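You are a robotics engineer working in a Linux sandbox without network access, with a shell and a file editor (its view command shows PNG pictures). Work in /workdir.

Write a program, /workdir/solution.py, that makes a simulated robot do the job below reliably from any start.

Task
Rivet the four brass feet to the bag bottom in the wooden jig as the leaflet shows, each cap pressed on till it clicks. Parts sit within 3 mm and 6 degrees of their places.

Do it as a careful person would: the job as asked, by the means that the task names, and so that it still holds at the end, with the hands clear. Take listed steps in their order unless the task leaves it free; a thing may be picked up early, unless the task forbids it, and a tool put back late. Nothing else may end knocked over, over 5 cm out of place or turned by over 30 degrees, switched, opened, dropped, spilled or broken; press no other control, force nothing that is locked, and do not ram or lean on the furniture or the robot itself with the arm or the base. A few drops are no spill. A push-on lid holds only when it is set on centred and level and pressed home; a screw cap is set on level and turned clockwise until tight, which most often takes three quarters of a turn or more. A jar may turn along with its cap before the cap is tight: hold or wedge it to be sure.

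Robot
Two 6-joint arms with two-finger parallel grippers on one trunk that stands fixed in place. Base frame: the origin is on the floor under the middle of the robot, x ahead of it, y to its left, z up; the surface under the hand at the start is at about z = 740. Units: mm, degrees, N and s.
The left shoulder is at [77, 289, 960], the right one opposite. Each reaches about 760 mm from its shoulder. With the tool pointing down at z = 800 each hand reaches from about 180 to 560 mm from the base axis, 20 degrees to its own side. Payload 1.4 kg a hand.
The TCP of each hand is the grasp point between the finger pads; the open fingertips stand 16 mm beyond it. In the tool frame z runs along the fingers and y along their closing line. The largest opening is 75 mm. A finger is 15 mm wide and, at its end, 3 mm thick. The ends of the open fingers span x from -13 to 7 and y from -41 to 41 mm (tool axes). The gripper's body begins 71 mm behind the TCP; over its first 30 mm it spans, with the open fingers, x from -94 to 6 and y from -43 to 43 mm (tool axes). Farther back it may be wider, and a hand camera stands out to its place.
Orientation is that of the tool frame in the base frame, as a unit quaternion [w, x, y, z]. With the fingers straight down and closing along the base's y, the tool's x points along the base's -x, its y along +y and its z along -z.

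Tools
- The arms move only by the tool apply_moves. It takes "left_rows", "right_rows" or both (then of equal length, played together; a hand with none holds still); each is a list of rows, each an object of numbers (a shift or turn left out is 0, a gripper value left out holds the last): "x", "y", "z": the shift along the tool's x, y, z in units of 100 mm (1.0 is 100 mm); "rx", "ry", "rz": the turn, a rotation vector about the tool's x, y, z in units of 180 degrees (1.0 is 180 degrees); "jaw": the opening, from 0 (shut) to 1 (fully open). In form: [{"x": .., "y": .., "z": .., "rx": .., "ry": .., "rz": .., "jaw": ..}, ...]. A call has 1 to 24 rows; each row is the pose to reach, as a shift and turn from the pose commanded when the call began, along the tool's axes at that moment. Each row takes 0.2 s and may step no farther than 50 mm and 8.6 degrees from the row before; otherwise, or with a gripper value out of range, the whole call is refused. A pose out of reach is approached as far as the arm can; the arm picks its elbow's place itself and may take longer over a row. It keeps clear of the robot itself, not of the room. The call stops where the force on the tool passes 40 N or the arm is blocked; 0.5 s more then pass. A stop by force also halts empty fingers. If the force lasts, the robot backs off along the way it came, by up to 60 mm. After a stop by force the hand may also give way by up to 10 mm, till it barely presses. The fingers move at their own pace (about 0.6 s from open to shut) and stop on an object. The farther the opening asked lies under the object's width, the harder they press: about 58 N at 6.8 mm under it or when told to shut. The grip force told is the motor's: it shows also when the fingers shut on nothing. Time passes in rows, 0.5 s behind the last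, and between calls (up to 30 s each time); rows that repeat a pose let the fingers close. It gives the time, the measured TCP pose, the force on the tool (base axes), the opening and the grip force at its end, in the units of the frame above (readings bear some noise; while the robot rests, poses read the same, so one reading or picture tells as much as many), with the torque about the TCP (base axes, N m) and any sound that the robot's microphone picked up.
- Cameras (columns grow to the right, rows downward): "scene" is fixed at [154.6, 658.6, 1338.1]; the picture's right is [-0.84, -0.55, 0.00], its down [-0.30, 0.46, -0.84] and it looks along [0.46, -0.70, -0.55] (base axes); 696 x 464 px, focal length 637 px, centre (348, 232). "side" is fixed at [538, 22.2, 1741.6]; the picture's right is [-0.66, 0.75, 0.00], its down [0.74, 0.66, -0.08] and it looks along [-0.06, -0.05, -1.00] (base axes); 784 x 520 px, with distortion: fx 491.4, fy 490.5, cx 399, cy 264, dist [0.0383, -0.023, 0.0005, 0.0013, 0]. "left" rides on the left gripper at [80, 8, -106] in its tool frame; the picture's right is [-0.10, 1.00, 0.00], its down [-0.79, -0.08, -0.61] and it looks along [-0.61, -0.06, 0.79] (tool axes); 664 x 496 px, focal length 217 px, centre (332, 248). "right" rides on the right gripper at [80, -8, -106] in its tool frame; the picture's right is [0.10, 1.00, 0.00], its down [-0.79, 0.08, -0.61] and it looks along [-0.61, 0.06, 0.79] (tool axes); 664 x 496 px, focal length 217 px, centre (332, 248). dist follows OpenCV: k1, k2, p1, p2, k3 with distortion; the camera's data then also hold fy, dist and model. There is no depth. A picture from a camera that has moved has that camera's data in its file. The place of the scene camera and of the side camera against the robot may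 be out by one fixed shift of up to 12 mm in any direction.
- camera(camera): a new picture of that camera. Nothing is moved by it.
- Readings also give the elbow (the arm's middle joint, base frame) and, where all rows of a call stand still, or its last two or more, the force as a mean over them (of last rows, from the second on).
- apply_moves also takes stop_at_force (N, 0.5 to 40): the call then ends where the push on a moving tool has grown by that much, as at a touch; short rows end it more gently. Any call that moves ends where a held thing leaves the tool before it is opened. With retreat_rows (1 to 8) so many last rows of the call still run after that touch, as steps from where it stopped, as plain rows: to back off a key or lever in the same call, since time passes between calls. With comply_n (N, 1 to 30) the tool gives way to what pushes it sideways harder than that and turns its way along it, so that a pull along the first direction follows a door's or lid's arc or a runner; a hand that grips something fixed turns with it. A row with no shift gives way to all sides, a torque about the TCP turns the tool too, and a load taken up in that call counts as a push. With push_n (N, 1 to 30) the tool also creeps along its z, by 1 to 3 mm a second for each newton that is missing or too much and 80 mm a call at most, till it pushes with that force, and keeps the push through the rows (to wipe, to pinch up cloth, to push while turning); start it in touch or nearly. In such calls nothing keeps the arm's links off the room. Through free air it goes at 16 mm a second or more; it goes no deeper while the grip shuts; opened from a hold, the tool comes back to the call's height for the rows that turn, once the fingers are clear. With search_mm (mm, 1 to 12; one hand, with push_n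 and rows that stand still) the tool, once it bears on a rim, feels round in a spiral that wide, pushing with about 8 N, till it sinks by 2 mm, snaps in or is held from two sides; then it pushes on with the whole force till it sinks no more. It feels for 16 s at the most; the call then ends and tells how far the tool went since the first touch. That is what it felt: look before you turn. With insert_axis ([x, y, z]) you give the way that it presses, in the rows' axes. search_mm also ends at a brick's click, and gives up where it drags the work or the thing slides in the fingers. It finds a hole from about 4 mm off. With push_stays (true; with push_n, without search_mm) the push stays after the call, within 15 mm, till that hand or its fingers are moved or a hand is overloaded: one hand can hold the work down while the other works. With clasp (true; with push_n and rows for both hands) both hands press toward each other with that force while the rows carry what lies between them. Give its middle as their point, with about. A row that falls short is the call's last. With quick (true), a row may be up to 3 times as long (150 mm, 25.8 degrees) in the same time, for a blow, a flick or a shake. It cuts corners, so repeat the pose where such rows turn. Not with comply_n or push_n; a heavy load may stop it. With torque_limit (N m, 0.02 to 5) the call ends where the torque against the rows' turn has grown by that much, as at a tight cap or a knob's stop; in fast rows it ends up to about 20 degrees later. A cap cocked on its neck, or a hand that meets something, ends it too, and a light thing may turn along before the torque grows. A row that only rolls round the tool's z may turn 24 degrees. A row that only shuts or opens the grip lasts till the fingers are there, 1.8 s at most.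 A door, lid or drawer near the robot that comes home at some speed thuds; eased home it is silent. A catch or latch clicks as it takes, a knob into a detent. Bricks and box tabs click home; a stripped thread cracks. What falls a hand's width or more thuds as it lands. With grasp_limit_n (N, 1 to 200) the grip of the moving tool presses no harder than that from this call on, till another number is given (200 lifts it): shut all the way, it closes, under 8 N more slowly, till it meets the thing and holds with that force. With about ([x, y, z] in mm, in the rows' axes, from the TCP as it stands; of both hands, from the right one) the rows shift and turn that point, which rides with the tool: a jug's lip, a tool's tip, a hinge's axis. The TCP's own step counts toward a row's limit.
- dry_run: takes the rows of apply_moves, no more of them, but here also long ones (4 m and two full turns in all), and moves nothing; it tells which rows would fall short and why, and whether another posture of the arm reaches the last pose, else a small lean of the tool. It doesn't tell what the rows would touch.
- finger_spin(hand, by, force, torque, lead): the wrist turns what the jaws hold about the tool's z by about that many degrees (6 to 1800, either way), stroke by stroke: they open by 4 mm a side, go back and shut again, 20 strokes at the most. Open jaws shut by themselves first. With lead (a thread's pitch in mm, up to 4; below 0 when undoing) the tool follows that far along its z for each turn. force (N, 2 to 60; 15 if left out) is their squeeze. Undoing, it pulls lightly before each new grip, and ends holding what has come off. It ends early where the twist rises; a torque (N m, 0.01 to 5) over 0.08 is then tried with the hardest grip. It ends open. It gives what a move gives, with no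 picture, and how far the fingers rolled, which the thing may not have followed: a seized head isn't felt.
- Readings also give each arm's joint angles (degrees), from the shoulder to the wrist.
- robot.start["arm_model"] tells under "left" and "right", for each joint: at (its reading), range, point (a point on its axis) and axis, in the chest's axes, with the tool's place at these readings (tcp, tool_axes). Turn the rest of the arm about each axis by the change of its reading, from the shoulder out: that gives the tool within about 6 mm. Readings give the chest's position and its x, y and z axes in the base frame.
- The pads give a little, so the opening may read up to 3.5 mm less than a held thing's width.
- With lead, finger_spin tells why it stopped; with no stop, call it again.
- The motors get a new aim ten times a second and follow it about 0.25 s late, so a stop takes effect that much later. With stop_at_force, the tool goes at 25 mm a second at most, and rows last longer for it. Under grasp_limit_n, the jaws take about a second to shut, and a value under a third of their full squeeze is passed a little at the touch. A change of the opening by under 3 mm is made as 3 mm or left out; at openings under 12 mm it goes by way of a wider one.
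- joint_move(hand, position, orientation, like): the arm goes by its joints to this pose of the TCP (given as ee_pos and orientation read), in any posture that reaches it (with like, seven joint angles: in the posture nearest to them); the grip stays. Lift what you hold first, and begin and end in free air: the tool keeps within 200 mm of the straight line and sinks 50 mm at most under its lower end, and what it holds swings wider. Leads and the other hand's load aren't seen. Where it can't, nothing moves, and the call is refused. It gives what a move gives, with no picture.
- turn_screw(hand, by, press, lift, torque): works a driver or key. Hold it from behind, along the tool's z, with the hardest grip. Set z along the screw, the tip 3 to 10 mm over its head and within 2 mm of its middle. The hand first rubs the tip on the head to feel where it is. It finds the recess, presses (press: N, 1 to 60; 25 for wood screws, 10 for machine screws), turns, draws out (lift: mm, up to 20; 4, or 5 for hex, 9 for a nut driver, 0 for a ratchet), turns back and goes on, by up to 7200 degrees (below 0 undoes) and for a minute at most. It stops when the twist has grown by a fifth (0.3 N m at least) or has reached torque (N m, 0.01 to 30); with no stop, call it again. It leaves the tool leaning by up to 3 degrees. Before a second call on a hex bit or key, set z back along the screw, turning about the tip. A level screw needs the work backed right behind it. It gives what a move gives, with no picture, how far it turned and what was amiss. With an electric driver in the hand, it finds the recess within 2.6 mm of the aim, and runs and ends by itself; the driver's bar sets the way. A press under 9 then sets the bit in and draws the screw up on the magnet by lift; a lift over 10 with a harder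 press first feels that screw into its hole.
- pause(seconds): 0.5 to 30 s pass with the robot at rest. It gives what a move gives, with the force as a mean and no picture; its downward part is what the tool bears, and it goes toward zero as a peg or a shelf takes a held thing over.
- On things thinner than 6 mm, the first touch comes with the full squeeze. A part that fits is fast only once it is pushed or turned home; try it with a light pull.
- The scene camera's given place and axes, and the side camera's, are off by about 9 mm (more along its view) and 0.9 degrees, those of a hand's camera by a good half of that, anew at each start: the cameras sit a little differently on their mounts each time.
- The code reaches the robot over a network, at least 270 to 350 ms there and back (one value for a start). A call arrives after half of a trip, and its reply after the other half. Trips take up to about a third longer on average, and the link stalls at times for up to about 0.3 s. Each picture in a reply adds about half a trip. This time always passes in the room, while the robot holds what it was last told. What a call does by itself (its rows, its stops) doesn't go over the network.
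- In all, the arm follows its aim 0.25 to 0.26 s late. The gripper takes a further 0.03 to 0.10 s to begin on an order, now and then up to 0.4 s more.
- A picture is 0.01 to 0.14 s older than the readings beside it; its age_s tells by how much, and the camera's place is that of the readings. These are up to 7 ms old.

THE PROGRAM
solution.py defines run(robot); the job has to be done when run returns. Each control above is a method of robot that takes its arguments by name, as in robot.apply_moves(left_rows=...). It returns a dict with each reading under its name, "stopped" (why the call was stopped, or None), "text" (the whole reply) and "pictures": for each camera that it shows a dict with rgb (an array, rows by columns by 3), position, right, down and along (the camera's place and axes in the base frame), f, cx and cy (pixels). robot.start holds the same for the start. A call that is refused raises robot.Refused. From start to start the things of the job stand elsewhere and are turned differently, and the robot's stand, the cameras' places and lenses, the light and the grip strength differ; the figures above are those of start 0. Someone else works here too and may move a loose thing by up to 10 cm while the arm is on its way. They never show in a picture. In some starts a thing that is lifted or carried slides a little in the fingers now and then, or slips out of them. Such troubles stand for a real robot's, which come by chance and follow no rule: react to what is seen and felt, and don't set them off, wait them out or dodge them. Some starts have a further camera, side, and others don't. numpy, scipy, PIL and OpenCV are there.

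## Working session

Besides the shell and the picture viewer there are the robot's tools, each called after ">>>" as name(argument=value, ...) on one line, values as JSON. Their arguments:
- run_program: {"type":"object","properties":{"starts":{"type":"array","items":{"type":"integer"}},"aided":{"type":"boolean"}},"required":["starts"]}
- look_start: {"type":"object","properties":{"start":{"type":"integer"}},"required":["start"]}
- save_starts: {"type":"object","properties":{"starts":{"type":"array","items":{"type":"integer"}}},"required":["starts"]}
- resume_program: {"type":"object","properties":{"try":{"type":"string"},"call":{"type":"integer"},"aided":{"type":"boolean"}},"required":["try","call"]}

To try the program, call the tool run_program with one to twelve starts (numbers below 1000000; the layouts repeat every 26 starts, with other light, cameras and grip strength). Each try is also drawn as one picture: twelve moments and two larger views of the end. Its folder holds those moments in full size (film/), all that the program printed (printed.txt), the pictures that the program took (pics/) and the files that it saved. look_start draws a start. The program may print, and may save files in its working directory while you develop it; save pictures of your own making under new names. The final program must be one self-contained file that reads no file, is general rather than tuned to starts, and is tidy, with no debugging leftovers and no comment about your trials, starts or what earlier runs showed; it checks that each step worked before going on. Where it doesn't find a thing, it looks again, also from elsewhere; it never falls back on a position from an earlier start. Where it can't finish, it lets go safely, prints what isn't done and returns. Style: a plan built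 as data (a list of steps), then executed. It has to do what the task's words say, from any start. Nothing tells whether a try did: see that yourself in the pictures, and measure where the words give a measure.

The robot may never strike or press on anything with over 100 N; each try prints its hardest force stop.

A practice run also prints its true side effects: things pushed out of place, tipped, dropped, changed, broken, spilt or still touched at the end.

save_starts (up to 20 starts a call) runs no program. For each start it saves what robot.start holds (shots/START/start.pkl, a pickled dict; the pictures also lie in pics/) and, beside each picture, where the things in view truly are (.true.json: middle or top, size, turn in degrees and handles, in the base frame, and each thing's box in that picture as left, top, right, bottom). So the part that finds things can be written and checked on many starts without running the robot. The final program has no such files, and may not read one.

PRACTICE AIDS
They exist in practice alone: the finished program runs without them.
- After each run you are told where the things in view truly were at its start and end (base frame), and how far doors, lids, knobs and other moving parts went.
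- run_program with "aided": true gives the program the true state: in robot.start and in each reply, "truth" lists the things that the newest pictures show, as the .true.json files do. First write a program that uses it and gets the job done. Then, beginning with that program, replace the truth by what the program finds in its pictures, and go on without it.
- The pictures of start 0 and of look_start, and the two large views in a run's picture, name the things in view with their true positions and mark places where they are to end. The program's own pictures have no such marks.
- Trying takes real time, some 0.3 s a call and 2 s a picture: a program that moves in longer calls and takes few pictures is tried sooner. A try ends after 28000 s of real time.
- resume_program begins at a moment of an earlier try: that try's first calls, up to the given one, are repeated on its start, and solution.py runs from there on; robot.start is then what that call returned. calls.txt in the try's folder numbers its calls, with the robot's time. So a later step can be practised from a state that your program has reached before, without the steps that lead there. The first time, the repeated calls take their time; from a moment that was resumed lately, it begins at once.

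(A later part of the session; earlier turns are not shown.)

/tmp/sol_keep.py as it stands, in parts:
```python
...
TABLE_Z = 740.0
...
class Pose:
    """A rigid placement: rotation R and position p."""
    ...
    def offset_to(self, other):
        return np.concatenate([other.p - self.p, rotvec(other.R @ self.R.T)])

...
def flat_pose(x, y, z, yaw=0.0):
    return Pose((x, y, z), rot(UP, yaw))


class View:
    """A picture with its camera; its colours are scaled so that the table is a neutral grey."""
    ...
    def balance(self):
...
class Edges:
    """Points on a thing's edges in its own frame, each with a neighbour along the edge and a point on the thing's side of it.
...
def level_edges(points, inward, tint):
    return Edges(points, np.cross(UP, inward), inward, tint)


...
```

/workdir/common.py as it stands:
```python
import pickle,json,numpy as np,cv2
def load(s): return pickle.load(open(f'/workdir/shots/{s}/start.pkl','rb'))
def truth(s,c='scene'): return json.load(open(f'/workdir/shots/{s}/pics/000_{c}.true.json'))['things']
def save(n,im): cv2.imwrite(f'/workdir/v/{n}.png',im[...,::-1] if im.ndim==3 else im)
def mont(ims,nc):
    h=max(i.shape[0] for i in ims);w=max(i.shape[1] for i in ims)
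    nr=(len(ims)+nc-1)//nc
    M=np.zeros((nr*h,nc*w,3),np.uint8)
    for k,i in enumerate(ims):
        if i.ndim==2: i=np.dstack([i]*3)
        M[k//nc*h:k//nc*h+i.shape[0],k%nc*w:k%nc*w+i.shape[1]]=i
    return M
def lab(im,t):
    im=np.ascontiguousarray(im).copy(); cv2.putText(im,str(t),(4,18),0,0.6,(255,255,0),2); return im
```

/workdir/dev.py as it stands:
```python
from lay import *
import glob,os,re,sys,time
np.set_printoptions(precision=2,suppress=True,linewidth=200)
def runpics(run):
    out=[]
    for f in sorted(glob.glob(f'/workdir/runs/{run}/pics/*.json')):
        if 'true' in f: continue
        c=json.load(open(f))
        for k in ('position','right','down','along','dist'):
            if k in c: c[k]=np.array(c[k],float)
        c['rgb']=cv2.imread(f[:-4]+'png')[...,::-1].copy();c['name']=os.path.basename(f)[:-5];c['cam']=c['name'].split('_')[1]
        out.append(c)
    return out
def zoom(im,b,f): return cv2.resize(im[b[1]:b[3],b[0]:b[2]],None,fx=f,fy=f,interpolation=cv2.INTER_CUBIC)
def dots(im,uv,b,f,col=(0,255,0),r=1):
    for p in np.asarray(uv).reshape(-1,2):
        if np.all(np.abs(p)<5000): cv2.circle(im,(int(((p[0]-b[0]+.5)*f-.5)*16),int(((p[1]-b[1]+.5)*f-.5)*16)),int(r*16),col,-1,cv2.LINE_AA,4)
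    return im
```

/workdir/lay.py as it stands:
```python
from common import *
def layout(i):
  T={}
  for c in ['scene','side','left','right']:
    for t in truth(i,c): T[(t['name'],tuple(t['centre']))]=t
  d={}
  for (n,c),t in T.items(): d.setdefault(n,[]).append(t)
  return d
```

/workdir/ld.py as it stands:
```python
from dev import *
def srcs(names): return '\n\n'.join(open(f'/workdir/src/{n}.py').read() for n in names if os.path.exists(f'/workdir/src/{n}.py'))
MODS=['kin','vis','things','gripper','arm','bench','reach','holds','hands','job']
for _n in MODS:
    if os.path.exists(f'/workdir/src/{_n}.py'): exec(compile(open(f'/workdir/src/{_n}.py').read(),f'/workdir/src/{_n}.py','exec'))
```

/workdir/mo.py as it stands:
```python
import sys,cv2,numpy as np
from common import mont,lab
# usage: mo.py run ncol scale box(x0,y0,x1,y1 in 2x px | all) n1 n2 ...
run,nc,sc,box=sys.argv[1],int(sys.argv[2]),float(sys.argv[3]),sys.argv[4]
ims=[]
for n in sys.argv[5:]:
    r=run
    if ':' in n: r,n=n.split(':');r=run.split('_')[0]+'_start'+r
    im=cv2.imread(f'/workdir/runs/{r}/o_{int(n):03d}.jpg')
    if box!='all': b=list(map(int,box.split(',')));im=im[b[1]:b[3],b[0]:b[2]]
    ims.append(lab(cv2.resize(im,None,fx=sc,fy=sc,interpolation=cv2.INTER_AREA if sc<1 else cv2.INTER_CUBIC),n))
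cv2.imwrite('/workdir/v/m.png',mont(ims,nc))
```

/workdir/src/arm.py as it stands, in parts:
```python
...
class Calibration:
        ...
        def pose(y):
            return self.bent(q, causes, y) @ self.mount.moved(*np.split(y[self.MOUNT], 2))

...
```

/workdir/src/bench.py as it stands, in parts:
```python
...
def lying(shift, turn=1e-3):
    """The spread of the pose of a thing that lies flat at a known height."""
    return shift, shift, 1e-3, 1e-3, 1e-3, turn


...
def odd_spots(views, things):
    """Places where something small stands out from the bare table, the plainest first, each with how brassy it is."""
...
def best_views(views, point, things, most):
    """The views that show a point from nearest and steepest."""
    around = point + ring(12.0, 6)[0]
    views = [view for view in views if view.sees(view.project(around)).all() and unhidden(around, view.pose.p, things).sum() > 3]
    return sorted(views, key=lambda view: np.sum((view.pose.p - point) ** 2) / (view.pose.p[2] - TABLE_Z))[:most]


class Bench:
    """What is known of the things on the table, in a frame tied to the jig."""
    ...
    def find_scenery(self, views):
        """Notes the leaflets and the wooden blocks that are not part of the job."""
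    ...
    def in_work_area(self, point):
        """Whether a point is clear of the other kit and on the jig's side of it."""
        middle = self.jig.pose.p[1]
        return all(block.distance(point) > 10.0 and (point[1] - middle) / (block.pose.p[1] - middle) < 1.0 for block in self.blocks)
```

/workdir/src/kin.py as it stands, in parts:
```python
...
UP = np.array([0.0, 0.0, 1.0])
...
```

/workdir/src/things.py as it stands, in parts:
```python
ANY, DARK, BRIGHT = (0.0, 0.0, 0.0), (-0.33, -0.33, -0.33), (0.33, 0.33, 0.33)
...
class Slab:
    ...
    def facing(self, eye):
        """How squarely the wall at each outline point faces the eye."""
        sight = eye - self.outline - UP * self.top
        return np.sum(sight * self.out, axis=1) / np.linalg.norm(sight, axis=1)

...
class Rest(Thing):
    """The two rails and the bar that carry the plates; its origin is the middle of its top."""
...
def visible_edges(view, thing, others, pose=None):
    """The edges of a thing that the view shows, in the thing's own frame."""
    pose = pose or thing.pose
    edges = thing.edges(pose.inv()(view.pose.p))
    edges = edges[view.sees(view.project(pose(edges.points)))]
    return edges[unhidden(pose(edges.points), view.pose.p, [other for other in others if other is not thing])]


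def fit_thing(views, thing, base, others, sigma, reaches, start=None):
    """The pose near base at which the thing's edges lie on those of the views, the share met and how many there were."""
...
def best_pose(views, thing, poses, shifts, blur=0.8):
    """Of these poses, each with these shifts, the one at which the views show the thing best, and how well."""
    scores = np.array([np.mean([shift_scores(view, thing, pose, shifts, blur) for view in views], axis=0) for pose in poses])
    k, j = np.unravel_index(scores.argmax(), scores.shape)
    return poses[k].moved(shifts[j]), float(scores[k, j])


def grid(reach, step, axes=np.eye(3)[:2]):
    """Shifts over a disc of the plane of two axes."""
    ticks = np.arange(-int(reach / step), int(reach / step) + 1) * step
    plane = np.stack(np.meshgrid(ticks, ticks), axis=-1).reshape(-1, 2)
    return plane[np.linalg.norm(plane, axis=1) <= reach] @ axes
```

```bash
cd /workdir && awk '/look #197/{f=1} f' runs/019_start2/log.txt | grep -v "cam \[" | cut -c1-200 | head -34; cat replay.py | head -30; grep -n "def " common.py dev.py; ls runs/019_start10/pics | head -5
```

```text
   look #197 
     fit rest [660.4   8.4 754.4] d[ 0.71 -0.2   0.8  -0.59  0.1  -0.22] share 0.74 n136
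     load at [660.4   8.4 754.4] tilt 0.4 grip [-56.61 -45.19  39.77]
  look #200 anchored
    fit rest [548.4 166.6 754.3] d[-0.35 -0.28  0.1  -0.05  0.04 -0.06] share 0.65 n144
    load at [548.4 166.6 754.3] tilt 0.3 grip [-56.31 -45.35  39.47]
  nudge #201 t385 F[ 1. -0.  0.] w24.0 g0 0 -> [469.97 190.64 760.77]
  nudge #202 t386 F[ 0.  0. -1.] w24.0 g0 30 -> [469.75 190.5  790.23]
  CALL #203 t387 F[ 1. -1.  1.] w24.0 g0 {'position': [467.0, 198.8, 787.7]} [] [467.1, 199.0, 787.5]
  liftoff lag [0.09 0.41 0.14 0.05 0.09 0.06] droop [ 0.08 -0.11  0.28 -0.06 -0.01  0.01]
  look #205 anchored
    fit stiffener [587.2 178.8 754. ] d[-0.89  0.8   0.   -0.   -0.    0.23] share 0.95 n197
    fit rest [548.  166.4 754. ] d[-0.49 -0.19  0.    0.    0.    0.19] share 0.85 n221
 TAKE left stiffener at [587. 179. 754.] lean25 roll3 yaw-75 grip [ 1.9 -0.1 16. ] q [  9.  62.  59.  45.  68. -63.]
  look #207 
    fit stiffener [588.2 179.1 754. ] d[ 1.01  0.28  0.   -0.   -0.    0.02] share 0.86 n178
  glide #208 t397 F[-4.  0.  0.] w68.0 g0 to [586.1 183.7 783.3] err [-0.92 -0.88 -1.17  0.13  0.33  0.08]
  look #209 
    fit stiffener [588.3 178.5 754. ] d[ 0.16 -0.56 -0.    0.    0.   -0.18] share 0.80 n193
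  glide #210 t399 F[-5.  1.  1.] w68.0 g0 to [586.3 183.1 769.3] err [-0.48 -0.06 -0.54  0.01  0.09 -0.07]
  CALL #211 t402 F[ 0. -1.  0.] w49.6 g12 {'grasp_limit_n': 15.0} [] [582.9, 192.6, 765.5]
  nudge #211 t402 F[ 0. -1.  0.] w49.6 g12 0 -> [585.2  183.44 766.67]
  look #212 
    fit stiffener [587.8 177.7 755.5] d[-0.12 -0.    1.47  0.15  0.5  -0.2 ] share 0.89 n166
    load at [587.8 177.7 755.5] tilt 0.4 grip [-0.33 -0.15 12.55]
 glide #213 t405 F[ 0.  0. -1.] w49.6 g12 to [585.8 183.  791.7] err [-0.14  0.27 -0.33  0.06  0.25 -0.04]
 look #214 anchored
   fit stiffener [588.2 177.6 779.8] d[ 0.04  0.12  0.13  0.07  0.02 -0.06] share 0.92 n165
   load at [588.2 177.6 779.8] tilt 0.6 grip [-0.29 -0.08 12.4 ]
 PUT stiffener at [514.4 -29.2 767.2]
  !! put Trouble("the stiffener can't be brought to its place as it is held")
 !! lay_plate Trouble("the stiffener can't be brought to its place as it is held")
Traceback (most recent call last):
  File "solution.py", line 1709, in run
from ld import *
class Fake:
    def __init__(s,run):
        s.start=load(int(run.split('start')[1])%26) if int(run.split('start')[1])<26 else pickle.load(open(f'runs/{run}/start.pkl','rb'))
        s.P=[p for p in runpics(run) if not p['name'].startswith('000') and p['cam'] in SIDE]
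    def camera(s,camera): return {'pictures':{camera:s.cur}}
    def at(s,arm,p,w=75.):
        s.cur=p;T=View(p).given@arm.given_mount.inv();q=inverse(arm.hand,T.p,T.R)
        arm.way=np.clip(arm.way+(q-arm.q)/.25,-1,1);arm.q=q;arm.opening=w
def show(v,things,box=None,f=1,others=None):
    box=box or (0,0,664,330);im=zoom(np.clip(v.image,0,255).astype(np.uint8),box,f)
    for t in things:
        e=visible_edges(v,t,things if others is None else others).placed(t.pose);dots(im,v.project(e.points),box,f,r=.8 if f<3 else 1.2)
    return im
common.py:2:def load(s): return pickle.load(open(f'/workdir/shots/{s}/start.pkl','rb'))
common.py:3:def truth(s,c='scene'): return json.load(open(f'/workdir/shots/{s}/pics/000_{c}.true.json'))['things']
common.py:4:def save(n,im): cv2.imwrite(f'/workdir/v/{n}.png',im[...,::-1] if im.ndim==3 else im)
common.py:5:def mont(ims,nc):
common.py:13:def lab(im,t):
dev.py:4:def runpics(run):
dev.py:14:def zoom(im,b,f): return cv2.resize(im[b[1]:b[3],b[0]:b[2]],None,fx=f,fy=f,interpolation=cv2.INTER_CUBIC)
dev.py:15:def dots(im,uv,b,f,col=(0,255,0),r=1):
000_left.json
000_left.png
000_right.json
000_right.png
000_scene.json
```

```bash
cd /workdir && cat dev.py | head -14; cat > rv.py <<'E'
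from replay import *
def runviews(run,ns=None):
    """n -> (view, things) of a logged run"""
    V=pickle.load(open(f'runs/{run}/views.pkl','rb'));out={}
    import glob
    files=sorted(f for f in glob.glob(f'runs/{run}/pics/*.png') if not os.path.basename(f).startswith('000'))
    for d in V:
        if ns is not None and d['n'] not in ns: continue
        f=files[d['pic']-1];p=json.load(open(f[:-4]+'.json'));p['rgb']=cv2.imread(f)[...,::-1]
        v=View(p,Pose(d['p'],d['R']));v.hidden=np.unpackbits(d['hidden'])[:v.hidden.size].reshape(v.hidden.shape);v.balance();v.truth=d.get('truth');v.n=d['n']
        b=Bench()
        for n,pp,R in d['things']:
            if n=='Thing': continue
            t=globals()[n](Pose(pp,R))
            if n=='Foot': b.feet.append(t)
            elif n=='Cap': b.caps.append(t)
            else: setattr(b,n.lower(),t)
        out[d['n']]=(v,b)
    return out
E
cat runs/019_start10/pics/003_left.json 2>/dev/null | head -c 400; ls runs/019_start10/pics | sed -n 8,14p; grep -n "seat_part" runs/019_start10/log.txt | head -2;  grep "TAKE" runs/019_start10/log.txt
```

```text
from lay import *
import glob,os,re,sys,time
np.set_printoptions(precision=2,suppress=True,linewidth=200)
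def runpics(run):
    out=[]
    for f in sorted(glob.glob(f'/workdir/runs/{run}/pics/*.json')):
        if 'true' in f: continue
        c=json.load(open(f))
        for k in ('position','right','down','along','dist'):
            if k in c: c[k]=np.array(c[k],float)
        c['rgb']=cv2.imread(f[:-4]+'png')[...,::-1].copy();c['name']=os.path.basename(f)[:-5];c['cam']=c['name'].split('_')[1]
        out.append(c)
    return out
def zoom(im,b,f): return cv2.resize(im[b[1]:b[3],b[0]:b[2]],None,fx=f,fy=f,interpolation=cv2.INTER_CUBIC)
000_side.png
004_left.json
004_left.png
006_left.json
006_left.png
009_left.json
009_left.png
75:== seat_part #36
121:== seat_part #60
 TAKE right foot at [336. -43. 740.] lean5 roll-0 yaw45 grip [ 2.8  0.  34.4] q [47. 40. 98. 34. 89.  5.]
 TAKE left foot at [529. 208. 740.] lean10 roll-0 yaw-15 grip [ 4.6  0.  34.6] q [10. 54. 72. 42. 89. -5.]
 TAKE left foot at [575. 187. 740.] lean20 roll0 yaw-15 grip [ 8.4  0.  34.4] q [11. 55. 70. 32. 88. -4.]
```

```bash
cd /workdir && cat > t35.py <<'E'
from rv import *
R=runviews('019_start10',range(0,40));ns=sorted(R);print(ns)
views=[R[n][0] for n in ns if n<=36];b=R[ns[-1]][1];print([(p.name,p.pose.p.round()) for p in b.feet+b.caps])
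b.feet,b.caps=[],[];b.find_scenery(views);print([(t.pose.p.round(),t.slabs[0].half) for t in b.blocks+b.leaflets])
for spot,brass,odd in odd_spots(views,b.things):
    part=(Foot if brass>0.06 else Cap)(flat_pose(spot[0],spot[1],TABLE_Z));ch=best_views(views,spot,b.things,4)
    if ch:
        rough,score=best_pose(ch,part,[part.pose],grid(14.,1.));print(spot,round(brass,2),round(odd),part.name,rough.p,round(score,2),b.in_work_area(spot))
E
OMP_NUM_THREADS=1 python t35.py
```

```text
[3, 5, 7, 9, 11, 13, 15, 17, 19, 22, 24, 26, 28, 30, 32, 34, 36, 38]
[('foot', array([575., 187., 740.])), ('foot', array([529., 208., 740.])), ('foot', array([337., -44., 740.])), ('cap', array([520., 116., 740.])), ('cap', array([ 578., -213.,  740.])), ('cap', array([ 652., -214.,  740.])), ('cap', array([ 523., -328.,  740.]))]
[(array([516., 348., 740.]), array([92., 66.])), (array([667., 446., 743.]), array([20., 97.])), (array([723., -26., 743.]), array([ 20., 213.]))]
[336. -44. 747.] 0.12 36 foot [337. -44. 740.] 0.8 True
[574. 186. 747.] 0.13 31 foot [574. 185. 740.] 0.8 True
[ 524. -330.  747.] -0.0 29 cap [ 523. -328.  740.] 0.6 True
[520. 116. 747.] -0.0 29 cap [520. 115. 740.] 0.76 True
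[ 578. -214.  747.] -0.0 28 cap [ 577. -212.  740.] 0.65 True
[526. 200. 747.] 0.09 28 foot [530. 207. 740.] 0.8 True
[ 652. -214.  747.] -0.0 28 cap [ 652. -214.  740.] 0.56 True
[552. 136. 747.] 0.07 24 foot [554. 144. 740.] 0.86 True
[460. 452. 747.] -0.01 23 cap [459. 456. 740.] 0.46 False
[828. 188. 747.] 0.01 21 cap [820. 199. 740.] 0.16 True
[500. 446. 747.] -0.0 20 cap [507. 458. 740.] 0.31 False
[714. 340. 747.] 0.01 18 cap [701. 338. 740.] 0.16 True
[802. 352. 747.] 0.01 18 cap [814. 345. 740.] 0.21 False
[448. 522. 747.] -0.01 17 cap [459. 517. 740.] 0.33 False
[ 580. -138.  747.] 0.0 17 cap [ 571. -128.  740.] 0.21 True
[612.  46. 747.] -0.01 16 cap [618.  34. 740.] 0.27 True
[292. 404. 747.] -0.01 15 cap [293. 394. 740.] 0.09 False
[654. 538. 747.] -0.0 14 cap [656. 525. 740.] 0.31 False
[ 662. -116.  747.] 0.01 14 cap [ 655. -104.  740.] 0.2 True
[450. 482. 747.] -0.01 13 cap [463. 485. 740.] 0.45 False
```

```bash
cd /workdir && cat > t36.py <<'E'
from rv import *
def e2(self,eye,tint,bottom):
    e=None
    for s in self.slabs[:2]:
        k=level_edges(s.outline+UP*s.top,-s.out,tint)
        if bottom: k=k+Edges(s.outline+UP*s.bottom,np.cross(UP,s.out),UP,bottom)[s.facing(eye)>0.3]
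        e=k if e is None else e+k
    return e
old=Rest.edges
V=[]
for run in ('018_start4','019_start2','019_start3'):
    R=runviews(run)
    V+=[(run[-1],n,v,b) for n,(v,b) in R.items() if b.rest and len(visible_edges(v,b.rest,b.things))>60 and np.linalg.norm(v.pose.p-b.rest.pose.p)<260][::4]
for r,n,v,b in V:
    s=f'{r} {n} '
    for f in (old,lambda s,e:e2(s,e,BRIGHT,None),lambda s,e:e2(s,e,(0.6,0.3,-0.3),None),lambda s,e:e2(s,e,ANY,None)):
        Rest.edges=f;p,sh,c=fit_thing([v],b.rest,b.rest.pose,b.things,lying(5.,4.),(4,3,2));s+=' | %s %.2f %d'%(b.rest.pose.offset_to(p)[[0,1,5]].round(1),sh,c)
    print(s)
E
OMP_NUM_THREADS=1 python t36.py | head -50; python mo.py 019_start3 2 0.6 all 167 2:192 2:205 2:200
```

```text
4 47  | [ 1.9 -1.3 -0.9] 0.53 90 | [-0.3  0.6  0. ] 0.99 76 | [-0.3  0.6  0. ] 1.00 76 | [-0.3  0.6  0. ] 0.99 76
4 105  | [1.2 0.6 0.2] 0.59 82 | [-0.3  0.3 -0.2] 0.88 75 | [-0.2  0.3 -0.2] 0.91 75 | [-0.3  0.3 -0.2] 0.88 75
4 131  | [-1.9 -0.8 -0.1] 0.41 87 | [0.4 0.2 0.2] 0.72 89 | [0.6 0.1 0.2] 0.78 92 | [0.7 0.1 0.1] 0.80 91
4 149  | [ 1.2  0.4 -0.1] 0.62 186 | [0.8 1.  0. ] 0.94 175 | [0.8 1.  0.1] 0.93 175 | [0.8 1.  0.1] 0.94 175
4 166  | [-0.  -0.1 -0. ] 0.70 145 | [-1.2  1.2  0. ] 0.81 136 | [-1.2  1.2  0. ] 0.84 136 | [-1.2  1.2  0. ] 0.82 136
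4 178  | [0.3 0.2 0.3] 0.66 157 | [-0.3  0.6  0.4] 0.94 158 | [-0.3  0.7  0.4] 0.99 158 | [-0.3  0.6  0.4] 0.94 158
4 200  | [-0.  -0.  -0.1] 0.72 220 | [-1.3  1.1 -0.1] 0.81 209 | [-1.3  1.1 -0.1] 0.84 208 | [-1.3  1.1 -0.1] 0.85 208
4 226  | [ 0.2 -0.6  0.1] 0.70 328 | [-1.1  0.4  0.1] 0.99 328 | [-1.1  0.3  0.1] 0.98 328 | [-1.1  0.4  0.1] 0.99 328
2 142  | [ 1.1  0.7 -0.1] 0.82 91 | [ 0.4 -0.1 -0.1] 0.86 105 | [ 0.5 -0.1 -0.2] 0.86 105 | [ 0.6 -0.1 -0.3] 0.83 103
2 164  | [1.1 0.5 0.1] 0.66 226 | [ 0.6  0.1 -0.1] 0.93 220 | [ 0.6  0.1 -0. ] 0.94 220 | [ 0.6  0.1 -0.1] 0.94 220
2 173  | [0.9 1.  0.1] 0.70 227 | [0.4 0.6 0. ] 0.95 218 | [0.3 0.6 0. ] 0.98 218 | [0.4 0.6 0. ] 0.95 218
2 194  | [0. 0. 0.] 0.68 228 | [-1.2  0.8 -0.3] 0.88 200 | [-1.1  0.7 -0.3] 0.91 200 | [-0.7  0.7 -0.5] 0.92 196
2 207  | [ 0.3 -0.4 -0.1] 0.79 203 | [-0.3  0.1  0. ] 0.95 208 | [-0.2  0.2  0. ] 0.98 208 | [-0.3  0.1  0. ] 0.97 208
3 49  | [1.9 0.1 0.2] 0.62 81 | [ 0.2 -0.4 -0.2] 1.00 71 | [ 0.2 -0.4 -0.1] 1.00 71 | [ 1.8 -0.4 -0.6] 0.98 56
3 59  | [2.  0.5 0.2] 0.56 82 | [-0.1  0.1 -0.3] 0.84 70 | [-0.   0.1 -0.3] 0.89 70 | [ 2.2  0.1 -0.1] 0.83 58
3 130  | [1.8 0.8 0.7] 0.63 83 | [-0.8  0.1 -0.1] 0.93 72 | [-0.7  0.1 -0. ] 0.94 72 | [ 1.5  0.2 -0.1] 0.98 64
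3 167  | [ 0.2  0.3 -0.2] 0.64 69 | [ 1.3 -0.8  0.1] 0.98 60 | [ 1.3 -0.8  0.1] 1.00 60 | [ 1.3 -0.8  0.1] 0.98 60
3 219  | [1.3 0.7 0.9] 0.68 68 | [ 1.1 -0.4  0.1] 1.00 63 | [ 1.  -0.4  0.1] 1.00 63 | [ 1.1 -0.4  0.1] 1.00 63
```

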